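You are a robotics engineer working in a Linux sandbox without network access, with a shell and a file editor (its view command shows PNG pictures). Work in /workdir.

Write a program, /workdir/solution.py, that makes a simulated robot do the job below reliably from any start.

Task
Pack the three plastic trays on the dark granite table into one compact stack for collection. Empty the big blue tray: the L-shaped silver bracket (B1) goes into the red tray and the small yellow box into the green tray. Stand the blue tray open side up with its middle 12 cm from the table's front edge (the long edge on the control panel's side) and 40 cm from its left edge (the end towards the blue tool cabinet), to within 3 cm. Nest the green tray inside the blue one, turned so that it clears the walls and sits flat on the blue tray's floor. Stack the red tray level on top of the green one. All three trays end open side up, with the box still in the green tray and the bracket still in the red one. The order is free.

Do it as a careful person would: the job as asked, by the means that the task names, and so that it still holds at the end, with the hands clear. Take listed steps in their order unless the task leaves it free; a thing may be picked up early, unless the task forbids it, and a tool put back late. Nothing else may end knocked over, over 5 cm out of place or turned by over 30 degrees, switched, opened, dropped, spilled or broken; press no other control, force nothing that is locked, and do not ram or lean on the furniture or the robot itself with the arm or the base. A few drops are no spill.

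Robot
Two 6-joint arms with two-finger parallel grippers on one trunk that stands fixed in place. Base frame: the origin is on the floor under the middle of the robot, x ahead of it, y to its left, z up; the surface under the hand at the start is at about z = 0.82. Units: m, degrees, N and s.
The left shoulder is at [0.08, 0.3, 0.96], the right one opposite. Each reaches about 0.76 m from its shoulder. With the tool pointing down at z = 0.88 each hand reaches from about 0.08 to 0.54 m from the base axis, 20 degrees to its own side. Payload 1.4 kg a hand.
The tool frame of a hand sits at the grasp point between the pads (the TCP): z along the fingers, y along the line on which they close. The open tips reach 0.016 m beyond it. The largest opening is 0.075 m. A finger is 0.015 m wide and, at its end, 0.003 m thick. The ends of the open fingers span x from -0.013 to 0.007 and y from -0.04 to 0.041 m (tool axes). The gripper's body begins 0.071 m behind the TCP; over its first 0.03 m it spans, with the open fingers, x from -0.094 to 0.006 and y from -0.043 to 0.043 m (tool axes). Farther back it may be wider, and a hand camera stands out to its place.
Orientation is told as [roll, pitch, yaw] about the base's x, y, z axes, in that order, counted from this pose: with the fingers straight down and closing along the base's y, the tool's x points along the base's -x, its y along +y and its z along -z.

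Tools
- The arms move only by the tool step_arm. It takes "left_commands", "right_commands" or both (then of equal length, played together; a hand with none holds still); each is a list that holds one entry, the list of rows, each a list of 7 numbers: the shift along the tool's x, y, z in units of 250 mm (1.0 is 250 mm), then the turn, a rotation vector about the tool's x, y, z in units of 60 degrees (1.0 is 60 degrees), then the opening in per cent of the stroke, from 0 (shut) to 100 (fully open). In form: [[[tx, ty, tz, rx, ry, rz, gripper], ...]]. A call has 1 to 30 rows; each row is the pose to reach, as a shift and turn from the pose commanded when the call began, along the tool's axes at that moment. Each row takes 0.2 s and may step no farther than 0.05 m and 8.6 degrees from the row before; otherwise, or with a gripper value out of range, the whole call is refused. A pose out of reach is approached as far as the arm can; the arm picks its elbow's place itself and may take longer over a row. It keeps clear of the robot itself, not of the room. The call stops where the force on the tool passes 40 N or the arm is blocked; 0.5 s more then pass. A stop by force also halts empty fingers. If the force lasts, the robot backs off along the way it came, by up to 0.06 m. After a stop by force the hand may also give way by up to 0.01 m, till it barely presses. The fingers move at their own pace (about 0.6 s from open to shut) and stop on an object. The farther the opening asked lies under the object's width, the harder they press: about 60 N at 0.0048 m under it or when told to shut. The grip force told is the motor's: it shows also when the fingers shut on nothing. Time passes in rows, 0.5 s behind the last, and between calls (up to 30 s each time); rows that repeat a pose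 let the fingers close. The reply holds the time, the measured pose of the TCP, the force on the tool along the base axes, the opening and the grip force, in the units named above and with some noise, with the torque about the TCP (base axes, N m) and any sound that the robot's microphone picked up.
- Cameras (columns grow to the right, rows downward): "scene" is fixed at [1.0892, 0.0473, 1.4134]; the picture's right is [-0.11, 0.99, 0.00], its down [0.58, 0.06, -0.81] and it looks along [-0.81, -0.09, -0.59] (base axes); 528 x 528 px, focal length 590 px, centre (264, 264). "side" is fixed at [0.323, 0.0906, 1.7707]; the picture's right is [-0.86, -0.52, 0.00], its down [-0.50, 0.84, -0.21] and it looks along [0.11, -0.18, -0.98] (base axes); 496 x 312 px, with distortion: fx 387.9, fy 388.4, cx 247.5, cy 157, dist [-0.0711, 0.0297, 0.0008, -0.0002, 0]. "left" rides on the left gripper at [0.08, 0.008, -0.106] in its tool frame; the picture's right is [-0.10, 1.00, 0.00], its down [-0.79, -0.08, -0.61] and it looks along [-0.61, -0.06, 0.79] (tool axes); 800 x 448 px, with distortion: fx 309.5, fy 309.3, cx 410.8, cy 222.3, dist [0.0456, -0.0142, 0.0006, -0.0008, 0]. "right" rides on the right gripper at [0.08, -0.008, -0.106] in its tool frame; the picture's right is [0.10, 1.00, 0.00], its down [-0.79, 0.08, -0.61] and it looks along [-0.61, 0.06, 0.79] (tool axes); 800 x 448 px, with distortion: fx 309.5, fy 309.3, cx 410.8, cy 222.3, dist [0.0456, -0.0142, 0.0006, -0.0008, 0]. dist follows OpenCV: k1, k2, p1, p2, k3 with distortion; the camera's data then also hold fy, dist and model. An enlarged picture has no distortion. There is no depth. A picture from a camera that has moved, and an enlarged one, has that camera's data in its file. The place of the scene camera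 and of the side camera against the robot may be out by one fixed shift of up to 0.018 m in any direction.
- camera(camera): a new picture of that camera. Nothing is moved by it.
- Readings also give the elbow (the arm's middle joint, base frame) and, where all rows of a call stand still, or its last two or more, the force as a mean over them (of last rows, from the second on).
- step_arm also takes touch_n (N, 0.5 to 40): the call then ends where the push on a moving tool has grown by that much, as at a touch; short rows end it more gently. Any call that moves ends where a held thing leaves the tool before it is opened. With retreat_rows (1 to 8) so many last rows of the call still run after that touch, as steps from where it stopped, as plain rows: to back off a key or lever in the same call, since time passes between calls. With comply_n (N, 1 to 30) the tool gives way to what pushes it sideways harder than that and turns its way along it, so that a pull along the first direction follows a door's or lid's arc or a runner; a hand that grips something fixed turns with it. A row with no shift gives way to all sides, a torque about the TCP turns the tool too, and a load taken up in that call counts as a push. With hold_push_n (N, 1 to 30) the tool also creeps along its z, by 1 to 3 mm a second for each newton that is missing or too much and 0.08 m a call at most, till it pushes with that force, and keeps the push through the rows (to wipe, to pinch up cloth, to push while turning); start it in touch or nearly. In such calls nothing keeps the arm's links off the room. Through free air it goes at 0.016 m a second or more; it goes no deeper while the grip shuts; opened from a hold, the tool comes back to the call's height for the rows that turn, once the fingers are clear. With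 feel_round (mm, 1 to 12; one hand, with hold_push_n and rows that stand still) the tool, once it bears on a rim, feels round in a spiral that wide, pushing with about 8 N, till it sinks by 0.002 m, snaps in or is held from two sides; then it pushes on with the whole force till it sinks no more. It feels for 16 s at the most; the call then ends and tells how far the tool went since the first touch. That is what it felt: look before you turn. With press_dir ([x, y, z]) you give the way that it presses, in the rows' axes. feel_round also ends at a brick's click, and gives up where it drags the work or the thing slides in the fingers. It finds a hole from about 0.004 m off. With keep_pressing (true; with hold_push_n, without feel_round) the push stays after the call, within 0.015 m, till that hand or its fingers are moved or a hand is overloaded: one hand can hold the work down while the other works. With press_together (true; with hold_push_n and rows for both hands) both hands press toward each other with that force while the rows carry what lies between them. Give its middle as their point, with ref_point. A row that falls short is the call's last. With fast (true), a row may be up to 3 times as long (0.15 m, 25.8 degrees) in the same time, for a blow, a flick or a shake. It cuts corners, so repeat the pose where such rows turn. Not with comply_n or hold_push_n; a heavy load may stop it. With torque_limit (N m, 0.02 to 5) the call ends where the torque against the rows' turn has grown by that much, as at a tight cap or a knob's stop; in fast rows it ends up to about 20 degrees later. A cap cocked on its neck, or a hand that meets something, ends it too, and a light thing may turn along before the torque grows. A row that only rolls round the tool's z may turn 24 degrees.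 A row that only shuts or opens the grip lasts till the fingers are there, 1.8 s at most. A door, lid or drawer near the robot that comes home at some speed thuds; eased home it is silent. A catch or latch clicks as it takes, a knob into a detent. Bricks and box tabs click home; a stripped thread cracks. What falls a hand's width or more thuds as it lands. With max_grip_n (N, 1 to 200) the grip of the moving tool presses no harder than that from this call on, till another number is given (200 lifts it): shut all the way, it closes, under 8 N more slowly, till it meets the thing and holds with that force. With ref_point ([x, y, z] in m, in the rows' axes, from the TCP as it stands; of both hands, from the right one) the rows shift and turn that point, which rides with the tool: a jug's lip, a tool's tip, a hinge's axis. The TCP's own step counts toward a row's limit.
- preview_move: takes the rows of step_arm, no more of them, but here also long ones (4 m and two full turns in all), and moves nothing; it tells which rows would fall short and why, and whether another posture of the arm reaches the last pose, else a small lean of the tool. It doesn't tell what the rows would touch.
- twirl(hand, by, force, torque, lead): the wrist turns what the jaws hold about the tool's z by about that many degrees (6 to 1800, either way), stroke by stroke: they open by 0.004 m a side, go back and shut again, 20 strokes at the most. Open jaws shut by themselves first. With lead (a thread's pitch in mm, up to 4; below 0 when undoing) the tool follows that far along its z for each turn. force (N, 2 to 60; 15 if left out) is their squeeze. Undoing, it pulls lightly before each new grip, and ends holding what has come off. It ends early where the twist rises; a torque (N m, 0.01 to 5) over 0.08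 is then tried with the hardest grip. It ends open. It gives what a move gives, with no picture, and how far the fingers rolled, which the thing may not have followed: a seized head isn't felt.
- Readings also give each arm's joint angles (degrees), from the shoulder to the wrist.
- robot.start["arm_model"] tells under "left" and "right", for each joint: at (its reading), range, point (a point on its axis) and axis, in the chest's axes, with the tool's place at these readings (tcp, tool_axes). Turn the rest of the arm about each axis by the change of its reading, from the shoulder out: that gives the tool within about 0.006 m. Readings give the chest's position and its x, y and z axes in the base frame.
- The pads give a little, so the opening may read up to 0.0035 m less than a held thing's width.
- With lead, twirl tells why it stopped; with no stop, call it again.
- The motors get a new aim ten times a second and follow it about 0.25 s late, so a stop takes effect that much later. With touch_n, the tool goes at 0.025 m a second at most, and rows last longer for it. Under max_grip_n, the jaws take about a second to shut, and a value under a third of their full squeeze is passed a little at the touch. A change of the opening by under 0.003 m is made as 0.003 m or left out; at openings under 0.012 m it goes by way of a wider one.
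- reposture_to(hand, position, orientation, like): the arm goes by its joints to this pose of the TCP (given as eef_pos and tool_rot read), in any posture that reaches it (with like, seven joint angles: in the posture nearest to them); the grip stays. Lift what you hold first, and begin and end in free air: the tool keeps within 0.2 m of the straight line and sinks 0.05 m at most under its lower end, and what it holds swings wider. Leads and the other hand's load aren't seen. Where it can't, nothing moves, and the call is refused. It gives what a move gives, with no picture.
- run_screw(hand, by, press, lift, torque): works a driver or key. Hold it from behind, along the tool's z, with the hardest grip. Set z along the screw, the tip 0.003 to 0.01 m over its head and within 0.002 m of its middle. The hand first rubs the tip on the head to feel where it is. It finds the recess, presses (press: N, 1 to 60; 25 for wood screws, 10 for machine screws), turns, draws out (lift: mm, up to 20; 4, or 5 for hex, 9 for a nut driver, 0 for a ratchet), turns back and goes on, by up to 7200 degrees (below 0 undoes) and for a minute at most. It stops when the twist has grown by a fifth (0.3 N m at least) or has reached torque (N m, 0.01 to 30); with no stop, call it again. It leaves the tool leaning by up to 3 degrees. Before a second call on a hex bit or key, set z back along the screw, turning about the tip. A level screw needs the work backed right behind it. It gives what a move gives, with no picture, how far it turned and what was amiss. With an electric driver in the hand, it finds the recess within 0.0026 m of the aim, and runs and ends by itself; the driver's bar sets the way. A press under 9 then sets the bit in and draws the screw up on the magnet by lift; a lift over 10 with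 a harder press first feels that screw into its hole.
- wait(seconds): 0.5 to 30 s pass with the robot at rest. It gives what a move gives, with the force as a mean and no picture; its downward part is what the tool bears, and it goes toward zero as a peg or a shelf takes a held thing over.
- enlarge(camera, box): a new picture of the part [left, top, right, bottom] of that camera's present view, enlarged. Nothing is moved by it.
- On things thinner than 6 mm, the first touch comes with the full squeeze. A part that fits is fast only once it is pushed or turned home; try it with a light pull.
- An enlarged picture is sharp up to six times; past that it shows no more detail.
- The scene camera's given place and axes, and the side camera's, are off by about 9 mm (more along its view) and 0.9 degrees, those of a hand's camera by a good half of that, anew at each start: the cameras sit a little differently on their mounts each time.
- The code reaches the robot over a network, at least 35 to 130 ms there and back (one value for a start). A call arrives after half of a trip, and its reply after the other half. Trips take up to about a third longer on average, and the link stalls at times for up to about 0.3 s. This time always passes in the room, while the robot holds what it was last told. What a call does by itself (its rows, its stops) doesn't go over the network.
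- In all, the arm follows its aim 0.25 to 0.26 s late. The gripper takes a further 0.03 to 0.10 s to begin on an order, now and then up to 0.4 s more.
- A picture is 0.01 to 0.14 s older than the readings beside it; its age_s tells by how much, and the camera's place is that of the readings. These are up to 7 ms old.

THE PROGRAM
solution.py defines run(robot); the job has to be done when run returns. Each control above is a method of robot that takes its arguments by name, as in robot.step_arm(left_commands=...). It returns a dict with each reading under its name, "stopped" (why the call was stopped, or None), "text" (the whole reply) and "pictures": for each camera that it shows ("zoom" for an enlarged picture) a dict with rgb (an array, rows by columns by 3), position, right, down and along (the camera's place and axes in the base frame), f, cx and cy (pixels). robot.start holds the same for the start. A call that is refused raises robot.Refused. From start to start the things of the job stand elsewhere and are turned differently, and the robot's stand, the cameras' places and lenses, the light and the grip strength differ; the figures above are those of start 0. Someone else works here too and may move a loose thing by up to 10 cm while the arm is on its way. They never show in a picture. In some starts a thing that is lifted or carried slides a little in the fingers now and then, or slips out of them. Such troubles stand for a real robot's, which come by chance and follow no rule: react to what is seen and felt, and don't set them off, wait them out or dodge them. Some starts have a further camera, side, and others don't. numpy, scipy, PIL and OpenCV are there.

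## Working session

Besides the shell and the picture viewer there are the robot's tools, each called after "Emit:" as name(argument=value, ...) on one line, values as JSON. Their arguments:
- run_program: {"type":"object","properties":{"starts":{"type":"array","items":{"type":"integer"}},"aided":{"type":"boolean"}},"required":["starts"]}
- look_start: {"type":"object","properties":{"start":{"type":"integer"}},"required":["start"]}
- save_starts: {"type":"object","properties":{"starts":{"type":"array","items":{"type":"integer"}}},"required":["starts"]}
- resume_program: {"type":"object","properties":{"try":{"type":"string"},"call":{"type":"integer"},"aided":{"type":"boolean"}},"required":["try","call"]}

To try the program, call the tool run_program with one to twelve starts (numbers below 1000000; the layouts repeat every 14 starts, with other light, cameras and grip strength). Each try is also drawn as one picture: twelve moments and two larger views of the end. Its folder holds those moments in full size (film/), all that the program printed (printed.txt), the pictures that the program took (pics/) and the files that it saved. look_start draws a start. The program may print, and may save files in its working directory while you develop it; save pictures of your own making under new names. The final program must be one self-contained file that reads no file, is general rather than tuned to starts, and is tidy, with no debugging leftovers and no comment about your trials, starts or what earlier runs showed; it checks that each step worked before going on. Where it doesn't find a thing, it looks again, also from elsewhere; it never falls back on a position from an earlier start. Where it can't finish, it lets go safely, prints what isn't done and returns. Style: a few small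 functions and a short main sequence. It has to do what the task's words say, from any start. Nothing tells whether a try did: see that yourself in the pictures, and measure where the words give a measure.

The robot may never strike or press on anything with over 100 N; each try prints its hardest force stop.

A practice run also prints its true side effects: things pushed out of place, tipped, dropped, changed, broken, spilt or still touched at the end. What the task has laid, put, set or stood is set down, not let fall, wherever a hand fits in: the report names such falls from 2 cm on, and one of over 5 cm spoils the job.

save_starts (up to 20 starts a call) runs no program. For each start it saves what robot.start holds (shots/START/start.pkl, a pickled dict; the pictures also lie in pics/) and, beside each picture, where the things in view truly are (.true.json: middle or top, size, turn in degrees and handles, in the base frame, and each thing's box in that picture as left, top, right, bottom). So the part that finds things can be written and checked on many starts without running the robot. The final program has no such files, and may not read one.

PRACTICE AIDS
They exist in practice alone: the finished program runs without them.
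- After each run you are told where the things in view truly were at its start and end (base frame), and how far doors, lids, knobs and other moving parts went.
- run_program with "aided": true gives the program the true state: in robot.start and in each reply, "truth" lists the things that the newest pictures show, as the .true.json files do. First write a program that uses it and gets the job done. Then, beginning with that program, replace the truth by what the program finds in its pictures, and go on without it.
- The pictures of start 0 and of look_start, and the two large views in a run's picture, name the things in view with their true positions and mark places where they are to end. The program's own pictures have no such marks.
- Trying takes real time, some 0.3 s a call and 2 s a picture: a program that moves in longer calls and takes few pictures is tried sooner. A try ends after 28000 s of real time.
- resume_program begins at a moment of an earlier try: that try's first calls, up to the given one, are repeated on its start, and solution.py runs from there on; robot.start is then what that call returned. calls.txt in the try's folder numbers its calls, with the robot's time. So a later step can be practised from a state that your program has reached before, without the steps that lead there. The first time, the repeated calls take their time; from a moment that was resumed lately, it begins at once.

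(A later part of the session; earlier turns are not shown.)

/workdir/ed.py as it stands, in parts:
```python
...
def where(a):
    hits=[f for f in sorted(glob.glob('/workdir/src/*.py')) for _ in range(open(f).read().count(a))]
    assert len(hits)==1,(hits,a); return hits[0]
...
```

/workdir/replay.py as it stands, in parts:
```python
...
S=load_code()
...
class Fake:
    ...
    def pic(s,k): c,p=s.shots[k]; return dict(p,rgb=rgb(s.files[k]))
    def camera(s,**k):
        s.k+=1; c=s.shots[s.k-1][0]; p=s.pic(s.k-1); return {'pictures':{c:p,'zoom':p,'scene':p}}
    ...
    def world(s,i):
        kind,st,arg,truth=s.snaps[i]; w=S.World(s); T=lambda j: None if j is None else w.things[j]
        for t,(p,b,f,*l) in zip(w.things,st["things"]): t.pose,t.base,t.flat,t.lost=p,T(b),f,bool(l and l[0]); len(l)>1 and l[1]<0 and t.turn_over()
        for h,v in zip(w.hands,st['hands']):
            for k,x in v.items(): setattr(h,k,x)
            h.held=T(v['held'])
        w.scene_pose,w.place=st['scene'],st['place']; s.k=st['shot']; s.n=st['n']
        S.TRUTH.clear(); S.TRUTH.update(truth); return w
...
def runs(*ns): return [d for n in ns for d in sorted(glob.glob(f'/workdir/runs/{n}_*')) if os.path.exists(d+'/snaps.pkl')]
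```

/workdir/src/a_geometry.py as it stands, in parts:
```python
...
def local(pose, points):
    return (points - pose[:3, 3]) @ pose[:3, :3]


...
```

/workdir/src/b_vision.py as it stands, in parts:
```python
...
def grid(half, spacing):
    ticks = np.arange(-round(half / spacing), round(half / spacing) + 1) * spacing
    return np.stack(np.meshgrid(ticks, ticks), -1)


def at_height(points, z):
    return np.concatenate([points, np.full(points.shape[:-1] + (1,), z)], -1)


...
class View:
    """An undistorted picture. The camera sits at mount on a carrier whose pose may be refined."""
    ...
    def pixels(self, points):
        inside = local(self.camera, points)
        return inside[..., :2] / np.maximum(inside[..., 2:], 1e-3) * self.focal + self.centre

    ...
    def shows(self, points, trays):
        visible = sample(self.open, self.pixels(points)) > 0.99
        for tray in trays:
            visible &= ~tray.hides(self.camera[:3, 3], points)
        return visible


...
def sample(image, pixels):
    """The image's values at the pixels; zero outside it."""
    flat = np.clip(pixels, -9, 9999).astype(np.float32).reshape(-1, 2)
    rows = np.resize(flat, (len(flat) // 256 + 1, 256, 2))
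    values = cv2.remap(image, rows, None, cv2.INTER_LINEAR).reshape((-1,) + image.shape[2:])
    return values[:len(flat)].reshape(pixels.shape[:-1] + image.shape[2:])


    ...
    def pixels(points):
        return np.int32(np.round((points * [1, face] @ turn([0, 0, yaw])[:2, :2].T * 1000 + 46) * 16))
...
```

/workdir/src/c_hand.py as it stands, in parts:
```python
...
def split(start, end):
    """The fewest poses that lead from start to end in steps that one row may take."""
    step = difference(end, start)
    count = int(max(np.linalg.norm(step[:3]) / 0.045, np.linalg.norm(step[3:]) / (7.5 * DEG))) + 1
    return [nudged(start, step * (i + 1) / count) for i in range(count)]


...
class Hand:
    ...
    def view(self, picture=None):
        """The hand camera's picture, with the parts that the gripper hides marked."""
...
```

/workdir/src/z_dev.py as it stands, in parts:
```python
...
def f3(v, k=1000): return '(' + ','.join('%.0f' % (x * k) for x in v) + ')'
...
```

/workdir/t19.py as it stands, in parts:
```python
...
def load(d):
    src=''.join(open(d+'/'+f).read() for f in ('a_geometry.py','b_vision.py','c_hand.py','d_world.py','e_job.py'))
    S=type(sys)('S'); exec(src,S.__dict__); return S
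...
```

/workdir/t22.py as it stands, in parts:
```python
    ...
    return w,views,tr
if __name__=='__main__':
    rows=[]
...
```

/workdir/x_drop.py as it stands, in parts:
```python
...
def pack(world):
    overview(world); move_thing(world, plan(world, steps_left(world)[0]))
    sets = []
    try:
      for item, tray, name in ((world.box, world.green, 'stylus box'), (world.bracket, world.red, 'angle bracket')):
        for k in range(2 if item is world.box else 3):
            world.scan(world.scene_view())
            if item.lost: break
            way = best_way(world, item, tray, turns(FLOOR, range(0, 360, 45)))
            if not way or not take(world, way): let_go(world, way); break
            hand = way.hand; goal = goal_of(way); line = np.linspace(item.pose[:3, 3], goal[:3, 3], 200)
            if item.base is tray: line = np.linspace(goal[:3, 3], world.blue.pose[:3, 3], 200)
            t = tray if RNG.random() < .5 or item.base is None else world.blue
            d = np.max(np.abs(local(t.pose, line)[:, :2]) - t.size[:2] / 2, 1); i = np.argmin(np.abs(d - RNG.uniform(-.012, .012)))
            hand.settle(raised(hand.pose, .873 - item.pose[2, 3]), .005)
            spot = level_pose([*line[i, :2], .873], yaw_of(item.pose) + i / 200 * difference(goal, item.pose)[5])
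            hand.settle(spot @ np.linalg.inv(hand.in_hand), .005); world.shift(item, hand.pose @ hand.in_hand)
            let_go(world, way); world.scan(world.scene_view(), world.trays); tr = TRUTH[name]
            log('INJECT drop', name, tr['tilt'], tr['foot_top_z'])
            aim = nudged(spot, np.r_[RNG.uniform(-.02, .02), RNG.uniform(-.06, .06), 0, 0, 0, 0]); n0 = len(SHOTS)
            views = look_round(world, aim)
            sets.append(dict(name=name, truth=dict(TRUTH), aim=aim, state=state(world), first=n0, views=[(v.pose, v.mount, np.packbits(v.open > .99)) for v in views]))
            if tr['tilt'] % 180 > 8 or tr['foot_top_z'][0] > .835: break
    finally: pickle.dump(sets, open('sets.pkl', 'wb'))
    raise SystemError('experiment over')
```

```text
truly, at the start (base frame, m): angle bracket middle [0.632, -0.025, 0.831], turned -90.0 degrees; reject tray middle [0.499, 0.166, 0.837], turned 124.0 degrees; stylus box middle [0.629, -0.115, 0.832], turned 0.0 degrees; pass tray middle [0.518, -0.331, 0.837], turned 20.0 degrees; incoming tray middle [0.599, -0.053, 0.834], turned -90.0 degrees; granite table middle [0.95, -0.48, 0.755], turned -90.0 degrees; speed dial middle [0.64, -0.278, 0.852], turned to 75.0 degrees (shut 0.0, open 150.0); program dial middle [0.64, -0.344, 0.852], turned to 0.0 degrees (shut 0.0, open 150.0); minus y key middle [0.646, -0.428, 0.847], slid to -0.0 (shut 0.0, open 0.003); minus x key middle [0.676, -0.398, 0.847], slid to -0.0 (shut 0.0, open 0.003); dome light switch middle [0.706, -0.305, 0.846], turned to -11.0 degrees (shut -11.0, open 11.0); back light switch middle [0.706, -0.34, 0.846], turned to -11.0 degrees (shut -11.0, open 11.0); ring light switch middle [0.706, -0.27, 0.846], turned to 11.0 degrees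 (shut -11.0, open 11.0); plus x key middle [0.676, -0.458, 0.847], slid to -0.0 (shut 0.0, open 0.003); down key middle [0.654, -0.504, 0.847], slid to -0.0 (shut 0.0, open 0.003); plus y key middle [0.706, -0.428, 0.847], slid to -0.0 (shut 0.0, open 0.003)
truly, at the end (base frame, m): angle bracket middle [0.488, 0.062, 0.85], turned -70.0 degrees; reject tray middle [0.499, 0.167, 0.837], turned 124.0 degrees; stylus box middle [0.517, -0.221, 0.828], turned 12.0 degrees; pass tray middle [0.518, -0.331, 0.837], turned 20.0 degrees; incoming tray middle [0.461, -0.048, 0.834], turned -90.0 degrees; granite table middle [0.95, -0.48, 0.755], turned -90.0 degrees; program dial middle [0.64, -0.344, 0.852], turned to 0.0 degrees (shut 0.0, open 150.0); minus y key middle [0.646, -0.428, 0.847], slid to -0.0 (shut 0.0, open 0.003); speed dial middle [0.64, -0.278, 0.852], turned to 75.0 degrees (shut 0.0, open 150.0); minus x key middle [0.676, -0.398, 0.847], slid to -0.0 (shut 0.0, open 0.003); down key middle [0.654, -0.504, 0.847], slid to -0.0 (shut 0.0, open 0.003); plus x key middle [0.676, -0.458, 0.847], slid to -0.0 (shut 0.0, open 0.003); park key middle [0.654, -0.55, 0.847], slid to -0.0 (shut 0.0, open 0.003); back light switch middle [0.706, -0.34, 0.846], turned to -11.0 degrees (shut -11.0, open 11.0); plus y key middle [0.706, -0.428, 0.847], slid to -0.0 (shut 0.0, open 0.003); dome light switch middle [0.706, -0.305, 0.846], turned to -11.0 degrees (shut -11.0, open 11.0)
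truly, parts that move: speed dial turns from 0 (shut) to 150 (open) degrees: 75 at the start, 75 to 75 on the way, 75 at the end; program dial turns from 0 (shut) to 150 (open) degrees: 0 at the start, 0 to 0 on the way, 0 at the end; minus y key slides from 0 (shut) to 3 (open) mm: -0 at the start, -0 to -0 on the way, -0 at the end; minus x key slides from 0 (shut) to 3 (open) mm: -0 at the start, -0 to -0 on the way, -0 at the end; dome light switch turns from -11 (shut) to 11 (open) degrees: -11 at the start, -11 to -11 on the way, -11 at the end; back light switch turns from -11 (shut) to 11 (open) degrees: -11 at the start, -11 to -11 on the way, -11 at the end; ring light switch turns from -11 (shut) to 11 (open) degrees: 11 at the start, 11 to 11 on the way, 11 at the end; plus x key slides from 0 (shut) to 3 (open) mm: -0 at the start, -0 to -0 on the way, -0 at the end
ution.py", line 1395, in pack
    raise SystemError('experiment over')
SystemError: experiment over

start 7: the program ran to its end; ended at 183 s after 104 calls; force stops 0; side effects: none; picture: runs/018_start7/film.png
truly, at the start (base frame, m): angle bracket middle [0.569, -0.041, 0.831], turned -90.0 degrees; reject tray middle [0.47, 0.185, 0.837], turned 0.0 degrees; stylus box middle [0.566, -0.131, 0.832], turned 0.0 degrees; pass tray middle [0.481, -0.322, 0.837], turned -11.0 degrees; incoming tray middle [0.536, -0.069, 0.834], turned -90.0 degrees; granite table middle [0.95, -0.48, 0.755], turned -90.0 degrees; speed dial middle [0.64, -0.278, 0.852], turned to 75.0 degrees (shut 0.0, open 150.0); program dial middle [0.64, -0.344, 0.852], turned to 0.0 degrees (shut 0.0, open 150.0); minus y key middle [0.646, -0.428, 0.847], slid to -0.0 (shut 0.0, open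 0.003); minus x key middle [0.676, -0.398, 0.847], slid to -0.0 (shut 0.0, open 0.003); dome light switch middle [0.706, -0.305, 0.846], turned to -11.0 degrees (shut -11.0, open 11.0); back light switch middle [0.706, -0.34, 0.846], turned to -11.0 degrees (shut -11.0, open 11.0); ring light switch middle [0.706, -0.27, 0.846], turned to 11.0 degrees (shut -11.0, open 11.0); plus x key middle [0.676, -0.458, 0.847], slid to -0.0 (shut 0.0, open 0.003); down key middle [0.654, -0.504, 0.847], slid to -0.0 (shut 0.0, open 0.003); plus y key middle [0.706, -0.428, 0.847], slid to -0.0 (shut 0.0, open 0.003)
truly, at the end (base frame, m): angle bracket middle [0.489, 0.019, 0.845], turned -64.0 degrees; reject tray middle [0.47, 0.185, 0.837], turned 0.0 degrees; stylus box middle [0.513, -0.185, 0.831], turned -14.0 degrees; pass tray middle [0.481, -0.322, 0.837], turned -11.0 degrees; incoming tray middle [0.46, -0.045, 0.834], turned -89.0 degrees; granite table middle [0.95, -0.48, 0.755], turned -90.0 degrees; program dial middle [0.64, -0.344, 0.852], turned to 0.0 degrees (shut 0.0, open 150.0); speed dial middle [0.64, -0.278, 0.852], turned to 75.0 degrees (shut 0.0, open 150.0); minus y key middle [0.646, -0.428, 0.847], slid to -0.0 (shut 0.0, open 0.003); minus x key middle [0.676, -0.398, 0.847], slid to -0.0 (shut 0.0, open 0.003); down key middle [0.654, -0.504, 0.847], slid to -0.0 (shut 0.0, open 0.003); plus x key middle [0.676, -0.458, 0.847], slid to -0.0 (shut 0.0, open 0.003); back light switch middle [0.706, -0.34, 0.846], turned to -11.0 degrees (shut -11.0, open 11.0); park key middle [0.654, -0.55, 0.847], slid to -0.0 (shut 0.0, open 0.003); dome light switch middle [0.706, -0.305, 0.846], turned to -11.0 degrees (shut -11.0, open 11.0); plus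 y key middle [0.706, -0.428, 0.847], slid to -0.0 (shut 0.0, open 0.003)
truly, parts that move: speed dial turns from 0 (shut) to 150 (open) degrees: 75 at the start, 75 to 75 on the way, 75 at the end; program dial turns from 0 (shut) to 150 (open) degrees: 0 at the start, 0 to 0 on the way, 0 at the end; minus y key slides from 0 (shut) to 3 (open) mm: -0 at the start, -0 to -0 on the way, -0 at the end; minus x key slides from 0 (shut) to 3 (open) mm: -0 at the start, -0 to -0 on the way, -0 at the end; dome light switch turns from -11 (shut) to 11 (open) degrees: -11 at the start, -11 to -11 on the way, -11 at the end; back light switch turns from -11 (shut) to 11 (open) degrees: -11 at the start, -11 to -11 on the way, -11 at the end; ring light switch turns from -11 (shut) to 11 (open) degrees: 11 at the start, 11 to 11 on the way, 11 at the end; plus x key slides from 0 (shut) to 3 (open) mm: -0 at the start, -0 to -0 on the way, -0 at the end
ution.py", line 1395, in pack
    raise SystemError('experiment over')
SystemError: experiment over

start 8: the program ran to its end; ended at 184 s after 109 calls; force stops 0; side effects: none; picture: runs/018_start8/film.png
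truly, at the start (base frame, m): angle bracket middle [0.621, 0.002, 0.831], turned -90.0 degrees; reject tray middle [0.474, 0.158, 0.837], turned -17.0 degrees; stylus box middle [0.618, -0.088, 0.832], turned 0.0 degrees; pass tray middle [0.535, -0.336, 0.837], turned 13.0 degrees; incoming tray middle [0.588, -0.026, 0.834], turned -90.0 degrees; granite table middle [1.0, -0.48, 0.755], turned -90.0 degrees; speed dial middle [0.69, -0.278, 0.852], turned to 75.0 degrees (shut 0.0, open 150.0); program dial middle [0.69, -0.344, 0.852], turned to 0.0 degrees (shut 0.0, open 150.0); minus y key middle [0.696, -0.428, 0.847], slid to -0.0 (shut 0.0, open 0.003); minus x key middle [0.726, -0.398, 0.847], slid to -0.0 (shut 0.0, open 0.003); dome light switch middle [0.756, -0.305, 0.846], turned to -11.0 degrees (shut -11.0, open 11.0); ring light switch middle [0.756, -0.27, 0.846], turned to 11.0 degrees (shut -11.0, open 11.0); back light switch middle [0.756, -0.34, 0.846], turned to -11.0 degrees (shut -11.0, open 11.0); plus x key middle [0.726, -0.458, 0.847], slid to -0.0 (shut 0.0, open 0.003); down key middle [0.704, -0.504, 0.847], slid to -0.0 (shut 0.0, open 0.003); plus y key middle [0.756, -0.428, 0.847], slid to -0.0 (shut 0.0, open 0.003)
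truly, at the end (base frame, m): angle bracket middle [0.507, 0.059, 0.848], turned -91.0 degrees; reject tray middle [0.474, 0.158, 0.837], turned -17.0 degrees; stylus box middle [0.512, -0.261, 0.831], turned 42.0 degrees; pass tray middle [0.535, -0.336, 0.837], turned 13.0 degrees; incoming tray middle [0.514, -0.046, 0.834], turned -90.0 degrees; granite table middle [1.0, -0.48, 0.755], turned -90.0 degrees; program dial middle [0.69, -0.344, 0.852], turned to 0.0 degrees (shut 0.0, open 150.0); minus y key middle [0.696, -0.428, 0.847], slid to -0.0 (shut 0.0, open 0.003); speed dial middle [0.69, -0.278, 0.852], turned to 75.0 degrees (shut 0.0, open 150.0); minus x key middle [0.726, -0.398, 0.847], slid to -0.0 (shut 0.0, open 0.003); down key middle [0.704, -0.504, 0.847], slid to -0.0 (shut 0.0, open 0.003); plus x key middle [0.726, -0.458, 0.847], slid to -0.0 (shut 0.0, open 0.003); park key middle [0.704, -0.55, 0.847], slid to -0.0 (shut 0.0, open 0.003); back light switch middle [0.756, -0.34, 0.846], turned to -11.0 degrees (shut -11.0, open 11.0); plus y key middle [0.756, -0.428, 0.847], slid to -0.0 (shut 0.0, open 0.003); dome light switch middle [0.756, -0.305, 0.846], turned to -11.0 degrees (shut -11.0, open 11.0)
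truly, parts that move: speed dial turns from 0 (shut) to 150 (open) degrees: 75 at the start, 75 to 75 on the way, 75 at the end; program dial turns from 0 (shut) to 150 (open) degrees: 0 at the start, 0 to 0 on the way, 0 at the end; minus y key slides from 0 (shut) to 3 (open) mm: -0 at the start, -0 to -0 on the way, -0 at the end; minus x key slides from 0 (shut) to 3 (open) mm: -0 at the start, -0 to -0 on the way, -0 at the end; dome light switch turns from -11 (shut) to 11 (open) degrees: -11 at the start, -11 to -11 on the way, -11 at the end; ring light switch turns from -11 (shut) to 11 (open) degrees: 11 at the start, 11 to 11 on the way, 11 at the end; back light switch turns from -11 (shut) to 11 (open) degrees: -11 at the start, -11 to -11 on the way, -11 at the end; plus x key slides from 0 (shut) to 3 (open) mm: -0 at the start, -0 to -0 on the way, -0 at the end
ution.py", line 1395, in pack
    raise SystemError('experiment over')
SystemError: experiment over

start 9: the program ran to its end; ended at 181 s after 107 calls; force stops 0; side effects: none; picture: runs/018_start9/film.png
truly, at the start (base frame, m): angle bracket middle [0.604, 0.083, 0.831], turned -90.0 degrees; reject tray middle [0.518, 0.272, 0.837], turned -157.0 degrees; stylus box middle [0.601, -0.007, 0.832], turned 0.0 degrees; pass tray middle [0.46, -0.193, 0.837], turned 14.0 degrees; incoming tray middle [0.571, 0.055, 0.834], turned -90.0 degrees; granite table middle [0.95, -0.43, 0.755], turned -90.0 degrees; program dial middle [0.64, -0.294, 0.852], turned to 0.0 degrees (shut 0.0, open 150.0); speed dial middle [0.64, -0.228, 0.852], turned to 75.0 degrees (shut 0.0, open 150.0); minus y key middle [0.646, -0.378, 0.847], slid to -0.0 (shut 0.0, open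 0.003); minus x key middle [0.676, -0.348, 0.847], slid to -0.0 (shut 0.0, open 0.003); plus x key middle [0.676, -0.408, 0.847], slid to -0.0 (shut 0.0, open 0.003); down key middle [0.654, -0.454, 0.847], slid to -0.0 (shut 0.0, open 0.003); back light switch middle [0.706, -0.29, 0.846], turned to -11.0 degrees (shut -11.0, open 11.0); dome light switch middle [0.706, -0.255, 0.846], turned to -11.0 degrees (shut -11.0, open 11.0); plus y key middle [0.706, -0.378, 0.847], slid to -0.0 (shut 0.0, open 0.003); ring light switch middle [0.706, -0.22, 0.846], turned to 11.0 degrees (shut -11.0, open 11.0)
truly, at the end (base frame, m): angle bracket middle [0.514, 0.109, 0.847], turned -85.0 degrees; reject tray middle [0.518, 0.272, 0.837], turned -157.0 degrees; stylus box middle [0.484, -0.118, 0.831], turned 11.0 degrees; pass tray middle [0.46, -0.193, 0.837], turned 14.0 degrees; incoming tray middle [0.467, 0.001, 0.834], turned -90.0 degrees; granite table middle [0.95, -0.43, 0.755], turned -90.0 degrees; program dial middle [0.64, -0.294, 0.852], turned to 0.0 degrees (shut 0.0, open 150.0); minus y key middle [0.646, -0.378, 0.847], slid to -0.0 (shut 0.0, open 0.003); speed dial middle [0.64, -0.228, 0.852], turned to 75.0 degrees (shut 0.0, open 150.0); down key middle [0.654, -0.454, 0.847], slid to -0.0 (shut 0.0, open 0.003); minus x key middle [0.676, -0.348, 0.847], slid to -0.0 (shut 0.0, open 0.003); plus x key middle [0.676, -0.408, 0.847], slid to -0.0 (shut 0.0, open 0.003); park key middle [0.654, -0.5, 0.847], slid to -0.0 (shut 0.0, open 0.003); run key middle [0.654, -0.54, 0.847], slid to -0.0 (shut 0.0, open 0.003); plus y key middle [0.706, -0.378, 0.847], slid to -0.0 (shut 0.0, open 0.003); back light switch middle [0.706, -0.29, 0.846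], turned to -11.0 degrees (shut -11.0, open 11.0)
truly, parts that move: program dial turns from 0 (shut) to 150 (open) degrees: 0 at the start, 0 to 0 on the way, 0 at the end; speed dial turns from 0 (shut) to 150 (open) degrees: 75 at the start, 75 to 75 on the way, 75 at the end; minus y key slides from 0 (shut) to 3 (open) mm: -0 at the start, -0 to -0 on the way, -0 at the end; minus x key slides from 0 (shut) to 3 (open) mm: -0 at the start, -0 to -0 on the way, -0 at the end; plus x key slides from 0 (shut) to 3 (open) mm: -0 at the start, -0 to -0 on the way, -0 at the end; down key slides from 0 (shut) to 3 (open) mm: -0 at the start, -0 to -0 on the way, -0 at the end; back light switch turns from -11 (shut) to 11 (open) degrees: -11 at the start, -11 to -11 on the way, -11 at the end; dome light switch turns from -11 (shut) to 11 (open) degrees: -11 at the start, -11 to -11 on the way, -11 at the end
ution.py", line 1395, in pack
    raise SystemError('experiment over')
SystemError: experiment over

start 10: the program ran to its end; ended at 143 s after 84 calls; force stops 0; side effects: none; picture: runs/018_start10/film.png
truly, at the start (base frame, m): angle bracket middle [0.589, 0.063, 0.831], turned -90.0 degrees; reject tray middle [0.51, 0.28, 0.837], turned 69.0 degrees; stylus box middle [0.586, -0.027, 0.832], turned 0.0 degrees; pass tray middle [0.466, -0.184, 0.837], turned 128.0 degrees; incoming tray middle [0.556, 0.035, 0.834], turned -90.0 degrees; granite table middle [0.9, -0.38, 0.755], turned -90.0 degrees; program dial middle [0.59, -0.244, 0.852], turned to 0.0 degrees (shut 0.0, open 150.0); minus y key middle [0.596, -0.328, 0.847], slid to -0.0 (shut 0.0, open 0.003); speed dial middle [0.59, -0.178, 0.852], turned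 to 75.0 degrees (shut 0.0, open 150.0); minus x key middle [0.626, -0.298, 0.847], slid to -0.0 (shut 0.0, open 0.003); down key middle [0.604, -0.404, 0.847], slid to -0.0 (shut 0.0, open 0.003); park key middle [0.604, -0.45, 0.847], slid to -0.0 (shut 0.0, open 0.003); plus y key middle [0.656, -0.328, 0.847], slid to -0.0 (shut 0.0, open 0.003); back light switch middle [0.656, -0.24, 0.846], turned to -11.0 degrees (shut -11.0, open 11.0); up key middle [0.651, -0.404, 0.847], slid to -0.0 (shut 0.0, open 0.003); dome light switch middle [0.656, -0.205, 0.846], turned to -11.0 degrees (shut -11.0, open 11.0)
truly, at the end (base frame, m): angle bracket middle [0.463, 0.126, 0.848], turned -67.0 degrees; reject tray middle [0.51, 0.28, 0.837], turned 69.0 degrees; stylus box middle [0.445, -0.042, 0.856], turned -2.0 degrees; pass tray middle [0.466, -0.184, 0.837], turned 128.0 degrees; incoming tray middle [0.411, 0.051, 0.834], turned -91.0 degrees; granite table middle [0.9, -0.38, 0.755], turned -90.0 degrees; minus y key middle [0.596, -0.328, 0.847], slid to -0.0 (shut 0.0, open 0.003); down key middle [0.604, -0.404, 0.847], slid to -0.0 (shut 0.0, open 0.003); program dial middle [0.59, -0.244, 0.852], turned to 0.0 degrees (shut 0.0, open 150.0); park key middle [0.604, -0.45, 0.847], slid to -0.0 (shut 0.0, open 0.003); plus x key middle [0.626, -0.358, 0.847], slid to -0.0 (shut 0.0, open 0.003); minus x key middle [0.626, -0.298, 0.847], slid to -0.0 (shut 0.0, open 0.003); run key middle [0.604, -0.49, 0.847], slid to -0.0 (shut 0.0, open 0.003); speed dial middle [0.59, -0.178, 0.852], turned to 75.0 degrees (shut 0.0, open 150.0); up key middle [0.651, -0.404, 0.847], slid to -0.0 (shut 0.0, open 0.003); plus y key middle [0.656, -0.328, 0.847],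 slid to -0.0 (shut 0.0, open 0.003)
truly, parts that move: program dial turns from 0 (shut) to 150 (open) degrees: 0 at the start, 0 to 0 on the way, 0 at the end; minus y key slides from 0 (shut) to 3 (open) mm: -0 at the start, -0 to -0 on the way, -0 at the end; speed dial turns from 0 (shut) to 150 (open) degrees: 75 at the start, 75 to 75 on the way, 75 at the end; minus x key slides from 0 (shut) to 3 (open) mm: -0 at the start, -0 to -0 on the way, -0 at the end; down key slides from 0 (shut) to 3 (open) mm: -0 at the start, -0 to -0 on the way, -0 at the end; park key slides from 0 (shut) to 3 (open) mm: -0 at the start, -0 to -0 on the way, -0 at the end; plus y key slides from 0 (shut) to 3 (open) mm: -0 at the start, -0 to -0 on the way, -0 at the end; back light switch turns from -11 (shut) to 11 (open) degrees: -11 at the start, -11 to -11 on the way, -11 at the end
ution.py", line 1395, in pack
    raise SystemError('experiment over')
SystemError: experiment over

start 29: the program ran to its end; ended at 157 s after 103 calls; force stops 0; side effects: none; picture: runs/018_start29/film.png
truly, at the start (base frame, m): angle bracket middle [0.579, -0.063, 0.831], turned -90.0 degrees; reject tray middle [0.52, 0.172, 0.837], turned -131.0 degrees; stylus box middle [0.576, -0.153, 0.832], turned 0.0 degrees; pass tray middle [0.449, -0.338, 0.837], turned 16.0 degrees; incoming tray middle [0.546, -0.091, 0.834], turned -90.0 degrees; granite table middle [0.95, -0.48, 0.755], turned -90.0 degrees; speed dial middle [0.64, -0.278, 0.852], turned to 75.0 degrees (shut 0.0, open 150.0); program dial middle [0.64, -0.344, 0.852], turned to 0.0 degrees (shut 0.0, open 150.0); minus y key middle [0.646, -0.428, 0.847], slid to -0.0 (shut 0.0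, open 0.003); minus x key middle [0.676, -0.398, 0.847], slid to -0.0 (shut 0.0, open 0.003); dome light switch middle [0.706, -0.305, 0.846], turned to -11.0 degrees (shut -11.0, open 11.0); back light switch middle [0.706, -0.34, 0.846], turned to -11.0 degrees (shut -11.0, open 11.0); ring light switch middle [0.706, -0.27, 0.846], turned to 11.0 degrees (shut -11.0, open 11.0); plus x key middle [0.676, -0.458, 0.847], slid to -0.0 (shut 0.0, open 0.003); down key middle [0.654, -0.504, 0.847], slid to -0.0 (shut 0.0, open 0.003); plus y key middle [0.706, -0.428, 0.847], slid to -0.0 (shut 0.0, open 0.003)
truly, at the end (base frame, m): angle bracket middle [0.44, 0.068, 0.844], turned -74.0 degrees; reject tray middle [0.52, 0.172, 0.837], turned -131.0 degrees; stylus box middle [0.492, -0.172, 0.828], turned -6.0 degrees; pass tray middle [0.449, -0.338, 0.837], turned 16.0 degrees; incoming tray middle [0.466, -0.044, 0.834], turned -90.0 degrees; granite table middle [0.95, -0.48, 0.755], turned -90.0 degrees; program dial middle [0.64, -0.344, 0.852], turned to 0.0 degrees (shut 0.0, open 150.0); speed dial middle [0.64, -0.278, 0.852], turned to 75.0 degrees (shut 0.0, open 150.0); minus y key middle [0.646, -0.428, 0.847], slid to -0.0 (shut 0.0, open 0.003); minus x key middle [0.676, -0.398, 0.847], slid to -0.0 (shut 0.0, open 0.003); down key middle [0.654, -0.504, 0.847], slid to -0.0 (shut 0.0, open 0.003); plus x key middle [0.676, -0.458, 0.847], slid to -0.0 (shut 0.0, open 0.003); back light switch middle [0.706, -0.34, 0.846], turned to -11.0 degrees (shut -11.0, open 11.0); park key middle [0.654, -0.55, 0.847], slid to -0.0 (shut 0.0, open 0.003); dome light switch middle [0.706, -0.305, 0.846], turned to -11.0 degrees (shut -11.0, open 11.0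); plus y key middle [0.706, -0.428, 0.847], slid to -0.0 (shut 0.0, open 0.003)
truly, parts that move: speed dial turns from 0 (shut) to 150 (open) degrees: 75 at the start, 75 to 75 on the way, 75 at the end; program dial turns from 0 (shut) to 150 (open) degrees: 0 at the start, 0 to 0 on the way, 0 at the end; minus y key slides from 0 (shut) to 3 (open) mm: -0 at the start, -0 to -0 on the way, -0 at the end; minus x key slides from 0 (shut) to 3 (open) mm: -0 at the start, -0 to -0 on the way, -0 at the end; dome light switch turns from -11 (shut) to 11 (open) degrees: -11 at the start, -11 to -11 on the way, -11 at the end; back light switch turns from -11 (shut) to 11 (open) degrees: -11 at the start, -11 to -11 on the way, -11 at the end; ring light switch turns from -11 (shut) to 11 (open) degrees: 11 at the start, 11 to 11 on the way, 11 at the end; plus x key slides from 0 (shut) to 3 (open) mm: -0 at the start, -0 to -0 on the way, -0 at the end
ution.py", line 1395, in pack
    raise SystemError('experiment over')
SystemError: experiment over
```

```bash
cd /workdir && export OMP_NUM_THREADS=1 && grep PLAN runs/018_start2/dev.txt; cat > hullset.py <<'E'
from replay import *
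def cases():
    out=[]
    for d in sorted(runs('018'),key=lambda d:int(d.split('start')[1])):
        f=Fake(d)
        for s in pickle.load(open(d+'/sets.pkl','rb')):
            f.snaps.append(('x',s['state'],None,s['truth'])); w=f.world(len(f.snaps)-1)
            ks=[k for k in range(s['first'],s['state']['shot']) ]
            # the pictures taken by camera()/enlarge() are the last of each step
            hand=[k for k in ks if f.shots[k][0] in('left','right')]; zoom=ks[-1]
            views=[]
            for pose,mount,op in s['views']:
                if np.allclose(mount,np.eye(4)): k=zoom
                else:
                    sn=[x for x in f.snaps if x[0]=='look' and s['first']<=x[1]['shot']<s['state']['shot']]
                    k=sn[len(views)][1]['shot']
                v=S.View(f.pic(k),pose,mount); v.open=np.unpackbits(op)[:v.open.size].reshape(v.open.shape).astype(np.float32); views.append(v)
            out.append((d.split('start')[1],s['name'],w,views,s['aim'],s['truth'][s['name']]))
    return out
def crop(v,P,n=110,R=.07):
    u=v.pixels(P); r=R*v.focal[0]/S.local(v.camera,P)[2]; return np.array([[n/r,0,n-u[0]*n/r],[0,n/r,n-u[1]*n/r]])
E
cat > t23.py <<'E'
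from hullset import *
from scipy import ndimage
import time
def likeness(view,item,px):
    if item.colour: return S.sample(view.colours[item.colour],px)>1
    white=S.sample(view.image.min(2),px); light=S.sample(view.image.max(2),px)
    return (white>0.7*light)&(white>1.4*np.median(white[white>0]))
def hull(w,item,views,aim):
    plane=aim[:2,3]+S.grid(0.12,0.0025)
    pts=np.stack([S.at_height(plane,S.TABLE_Z+z) for z in np.arange(0.005,0.075,0.0025)]); P=pts.reshape(-1,3)
    votes=0
    for v in views:
        seen=v.shows(P,w.trays); like=likeness(v,item,v.pixels(P)); votes=votes+seen*np.where(like,1,-2)
    for t in w.trays:
        q=S.local(t.pose,P); d=np.max(np.abs(q[:,:2])-t.size[:2]/2,1)
        votes[(np.abs(d)<.004)&(q[:,2]<t.size[2])]=0
    lab,n=ndimage.label(votes.reshape(pts.shape[:3])>=3)
    if not n: return np.zeros((0,3)),np.zeros((0,3))
    sizes=np.bincount(lab.ravel())[1:]
    return pts[lab==sizes.argmax()+1],pts[lab>0]
if __name__=='__main__':
  rows=[]
  for d,name,w,views,aim,tr in cases():
    item=w.box if 'box' in name else w.bracket; t=time.time(); c,al=hull(w,item,views,aim); t=time.time()-t; C=np.array(tr['centre'])
    s='%2s %s T%3d z%s '%(d,item.name[:3],tr['tilt'],S.f3(np.array(tr['foot_top_z'])-.82))
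    if len(c):
        ev,ax=np.linalg.eigh(np.cov(c[:,:2].T)+1e-9*np.eye(2)); s+='n%4d/%4d d%s z%s sd%s yaw %.0f/%.0f'%(len(c),len(al),S.f3(c.mean(0)[:2]-C[:2]),S.f3(np.percentile(c[:,2],[0,50,100])-.82),S.f3(np.sqrt(12*ev)),np.degrees(np.arctan2(ax[1,1],ax[0,1]))%180,tr['yaw']%180)
    print(s,'%.1fs'%t)
    if item is w.bracket:
        ims=[]
        for v in views:
            M=crop(v,C,70); im=cv2.warpAffine(np.clip(v.image*(0.6+.4*v.open[...,None]),0,255).astype(np.uint8),M,(140,140))[:,:,::-1].copy()
            if len(c):
                m=np.zeros((140,140),np.uint8)
                for u in v.pixels(c)@M[:,:2].T+M[:,2]: cv2.circle(m,tuple(u.round().astype(int)),1,1,-1)
                cv2.drawContours(im,cv2.findContours(m,0,1)[0],-1,(0,255,0),1)
            ims.append(im)
        ims+= [0*ims[0]]*(4-len(ims)); r=np.hstack(ims); cv2.putText(r,d,(2,14),0,.5,(0,255,255),1); rows.append(r)
  rows+=[0*rows[0]]*(-len(rows)%3)
  cv2.imwrite('m.png',np.vstack([np.hstack(rows[i:i+3]) for i in range(0,len(rows),3)]))
E
python t23.py
```

```text
PLAN blue tray -> None left grip (94,25,28) pitch 25 heading 0 -> -0 cost 12.3 0.1s
PLAN yellow box -> green tray right grip (5,-0,20) pitch 25 heading -0 -> 26 cost 14.0 0.3s
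PLAN bracket -> red tray left grip (-12,11,19) pitch 35 heading 0 -> 20 cost 15.6 0.4s
PLAN bracket none
 0 yel T180 z(4,20) n1508/1508 d(1,-2) z(5,12,30) sd(21,57) yaw 147/146 0.7s
 0 yel T 90 z(0,22) n1596/1596 d(3,-1) z(5,12,27) sd(23,58) yaw 142/143 0.7s
 0 bra T180 z(4,19) n1252/2005 d(-5,-9) z(5,15,32) sd(29,55) yaw 116/91 0.8s
 0 bra T148 z(4,41) n 545/ 618 d(3,-10) z(5,15,40) sd(27,53) yaw 17/157 0.8s
 1 yel T 90 z(4,64) n1768/1768 d(2,-3) z(5,35,70) sd(18,25) yaw 156/65 0.7s
 1 bra T 50 z(0,56) n  95/ 114 d(-15,-17) z(37,45,52) sd(11,13) yaw 15/85 0.8s
 2 yel T  0 z(35,51) n1853/1861 d(-2,-1) z(10,42,60) sd(23,62) yaw 14/14 0.7s
 2 bra T  0 z(4,19) n1467/1473 d(-6,7) z(5,15,35) sd(32,60) yaw 52/84 0.8s
 3 yel T180 z(0,16) n1318/1318 d(2,1) z(5,12,25) sd(21,56) yaw 2/5 0.7s
 3 yel T 90 z(0,60) n1481/1481 d(-0,1) z(5,35,62) sd(18,23) yaw 1/175 0.7s
 3 bra T  0 z(0,15) n 945/ 949 d(-8,-1) z(5,12,37) sd(29,54) yaw 99/128 0.8s
 4 yel T180 z(0,16) n1472/1472 d(2,1) z(5,12,25) sd(22,60) yaw 38/38 0.7s
 4 yel T180 z(35,51) n2191/2191 d(3,2) z(17,42,60) sd(21,58) yaw 14/14 0.7s
 4 bra T  0 z(35,50) n1017/1087 d(-1,9) z(32,47,57) sd(30,60) yaw 43/75 0.8s
 5 yel T 90 z(4,26) n1040/1040 d(-0,4) z(5,17,27) sd(14,59) yaw 0/179 0.7s
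 5 bra T 24 z(4,48) n1456/1604 d(-11,9) z(7,32,60) sd(30,53) yaw 93/124 0.8s
 6 yel T  0 z(0,16) n 619/ 660 d(6,-5) z(5,10,35) sd(26,66) yaw 161/155 0.7s
 6 yel T180 z(0,16) n1656/1656 d(1,-1) z(5,12,30) sd(21,58) yaw 12/12 0.7s
 6 bra T 62 z(0,60) n 145/ 275 d(-5,-17) z(40,52,62) sd(11,14) yaw 20/110 0.8s
 7 yel T  0 z(0,16) n1240/1240 d(2,-4) z(5,12,30) sd(22,61) yaw 173/174 0.7s
 7 yel T 90 z(0,22) n1470/1470 d(2,-3) z(5,12,27) sd(18,61) yaw 168/166 0.7s
 7 bra T 22 z(4,45) n1375/1411 d(-8,9) z(10,30,50) sd(30,52) yaw 81/116 0.8s
 8 yel T180 z(0,16) n1491/1491 d(1,2) z(5,12,27) sd(21,57) yaw 76/77 0.7s
 8 yel T 90 z(0,22) n1573/1573 d(1,3) z(5,15,35) sd(16,58) yaw 41/42 0.7s
 8 bra T 50 z(0,56) n 166/ 445 d(-142,120) z(5,12,25) sd(4,33) yaw 89/89 0.8s
 9 yel T 90 z(0,22) n1209/1209 d(1,-1) z(5,17,35) sd(14,62) yaw 9/11 0.7s
 9 bra T  0 z(4,19) n1318/1320 d(-8,1) z(5,15,32) sd(30,59) yaw 65/94 0.8s
 9 bra T 48 z(0,55) n  97/ 166 d(-11,-22) z(30,45,50) sd(10,15) yaw 16/95 0.8s
10 yel T  0 z(28,44) n1223/1226 d(1,-1) z(22,35,50) sd(24,62) yaw 178/178 0.7s
10 bra T 28 z(4,52) n 392/ 541 d(-12,15) z(12,32,50) sd(20,32) yaw 25/113 0.8s
29 yel T180 z(0,16) n 811/ 811 d(16,-3) z(5,12,32) sd(21,29) yaw 173/174 0.7s
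29 bra T144 z(0,48) n 238/ 316 d(-8,13) z(5,10,22) sd(14,29) yaw 18/106 0.8s
```

View /workdir/m.png

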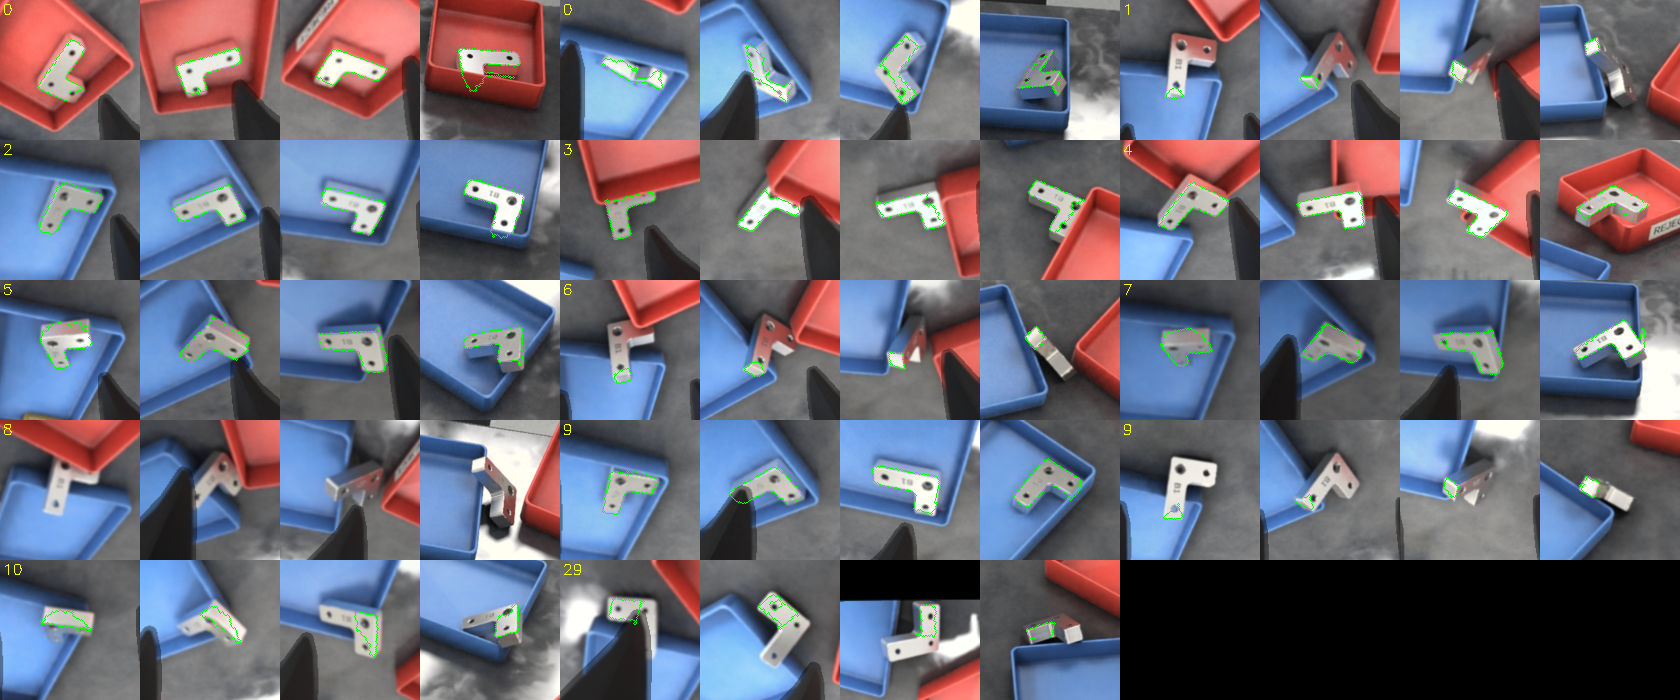

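```bash
cd /workdir && export OMP_NUM_THREADS=1 && cat trouble.py; for r in 005 006 007 008 009 010 014 015 017 018; do python trouble.py $r 2>/dev/null | cut -c1-200; done | head -70; grep -l "slipped" runs/0{05,06,07,08,09,10,14,15,17,18}_*/printed.txt | xargs grep -H slipped
```

```text
import pickle,glob,sys,numpy as np
N=('incoming tray', 'pass tray', 'reject tray', 'stylus box', 'angle bracket')
for d in sorted(glob.glob(f'runs/{sys.argv[1]}_*')):
    try: start,shots,snaps=pickle.load(open(d+'/snaps.pkl','rb'))
    except Exception: continue
    prev={t['name']:t for t in start.get('truth',[])}; out=[]; was=set(); ih=None
    for kind,st,arg,tr in snaps:
        held={h['held'] for h in st['hands']}-{None}
        moving=set(held)
        for _ in range(3): moving|={i for i,t in enumerate(st['things']) if t[1] in moving}
        for i,n in enumerate(N):
            if n in tr and n in prev:
                dd=np.array(tr[n]['centre'])-prev[n]['centre']; dy=(tr[n]['yaw']-prev[n]['yaw']+180)%360-180
                if i not in moving|was and (np.linalg.norm(dd)>.006 or abs(dy)>5): out.append('%d:%s moved %s %d'%(st['n'],n[:4],np.round(dd*1000),dy))
                if tr[n].get('tilt',0)>5 and prev[n].get('tilt',0)<=5: out.append('%d:%s tilt %d'%(st['n'],n[:4],tr[n]['tilt']))
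        for h in st['hands']:
            if h['held'] is not None:
                if ih is not None and ih[0]==h['held']:
                    s=h['in_hand'][:3,3]-ih[1][:3,3]
                    if np.linalg.norm(s)>.005: out.append('%d:%s slid %s'%(st['n'],N[h['held']][:4],np.round(s*1000)))
                ih=h['held'],h['in_hand']
        if not held: ih=None
        prev=dict(prev,**tr); was=moving
    print(d[5:],out)
009_start10 []
009_start11 []
009_start12 []
009_start13 ['114:reje slid [ 2. -0.  7.]']
009_start2 []
009_start3 []
009_start4 []
009_start5 []
009_start6 []
009_start7 []
009_start8 []
009_start9 []
010_start14 []
010_start15 []
010_start16 ['44:angl moved [6. 2. 0.] 4', '133:angl tilt 90']
010_start17 []
010_start18 []
010_start19 []
010_start20 []
010_start7 []
014_start21 []
014_start22 []
014_start23 []
014_start24 []
014_start25 []
014_start26 []
014_start27 ['27:inco slid [4. 0. 5.]']
014_start28 []
014_start29 ['122:angl tilt 91', '211:reje slid [ 2. -0.  5.]']
014_start30 ['119:reje slid [ 3. -0.  6.]']
014_start31 []
014_start7 []
015_start16 []
015_start22 []
015_start29 []
017_start0 ['23:styl moved [-19. -48.  -1.] -8', '23:styl tilt 90', '49:angl moved [-42.  62.  12.] 25', '49:angl tilt 90']
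017_start1 ['23:styl moved [-36. -56.  -4.] 8', '40:styl moved [   2. -102.    3.] 104', '40:styl tilt 90', '67:angl moved [ 5. 84. 19.] 90', '67:angl tilt 90']
017_start2 ['30:styl moved [ 12. -92.  -4.] -170', '30:styl tilt 180', '47:styl moved [12. -9.  0.] -161', '75:angl moved [-77. 181.  23.] 75', '75:angl tilt 90']
017_start3 ['23:styl moved [-92. -84.  14.] 56', '23:styl tilt 44', '51:angl moved [-147.  248.    0.] -60', '51:angl tilt 180']
017_start4 ['25:styl moved [-9. 13.  3.] -34', '25:styl tilt 90']
017_start5 ['24:styl moved [-1. 24.  0.] -37', '24:styl tilt 180', '44:angl moved [-40. 102.  -4.] -7', '44:angl tilt 180']
017_start6 ['23:styl moved [ -89. -152.   31.] -33']
017_start8 ['24:styl moved [-67. -89.  -1.] 37', '24:styl tilt 90']
018_start0 ['44:styl moved [-5. 27.  0.] -34', '44:styl tilt 180', '68:styl moved [   0. -132.   -1.] 177', '93:angl moved [-31. 201.   0.] -179', '93:angl tilt 180', '117:angl moved [   8. -153.   12
018_start1 ['44:styl moved [ -13. -194.   22.] 65', '44:styl tilt 90', '69:angl moved [-2. 77. 17.] -5', '69:angl tilt 50']
018_start10 ['48:styl moved [  4. -31.  24.] -2', '72:angl moved [18. 48. 17.] 24', '72:angl tilt 28']
018_start2 ['44:styl moved [ -5. -71.  31.] 14', '69:angl moved [ 3. 23.  0.] -6']
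018_start29 ['24:inco slid [ 3. -2.  7.]', '26:inco slid [-1. -0.  5.]', '28:inco tilt 7', '28:styl tilt 7', '28:angl tilt 7', '28:inco slid [-1. -1.  7.]', '30:inco slid [-3.  0.  9.]', '34:inco slid
018_start3 ['45:styl moved [ 24. -87.  -4.] 5', '45:styl tilt 180', '69:styl moved [ 13. -23.  22.] -10', '94:angl moved [ 27. 162.  -4.] 38']
018_start4 ['45:styl moved [-13. -93.  -4.] 38', '45:styl tilt 180', '69:styl moved [ -9. -66.  35.] -24', '93:angl moved [  5. 128.  31.] -15']
018_start5 ['41:styl moved [ -4. -15.   3.] -2', '41:styl tilt 90', '65:angl moved [-17.  42.  15.] 32', '65:angl tilt 24']
018_start6 ['46:styl moved [   6. -101.   -4.] -25', '70:styl moved [ 19. -11.   0.] 37', '70:styl tilt 180', '96:angl moved [-6. 81. 19.] 19', '96:angl tilt 62']
018_start7 ['44:styl moved [  -7. -140.   -4.] -7', '68:styl moved [28. 62.  3.] -8', '68:styl tilt 90', '92:angl moved [-5. 36. 14.] 24', '92:angl tilt 22']
018_start8 ['47:styl moved [  9. -97.  -4.] 77', '47:styl tilt 180', '71:styl moved [-41. -56.   3.] -35', '97:angl moved [-41.  77.  17.] -1', '97:angl tilt 50']
018_start9 ['46:styl moved [-12. -58.  -1.] 10', '46:styl tilt 90', '70:angl moved [11. 20.  0.] 4', '95:angl moved [ 5. 59. 16.] 1', '95:angl tilt 48']
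runs/010_start16/printed.txt:The bracket slipped out of the fingers.
runs/010_start20/printed.txt:The red tray slipped out of the fingers.
runs/014_start28/printed.txt:The blue tray slipped out of the fingers.
runs/018_start5/printed.txt:The blue tray slipped out of the fingers.
```

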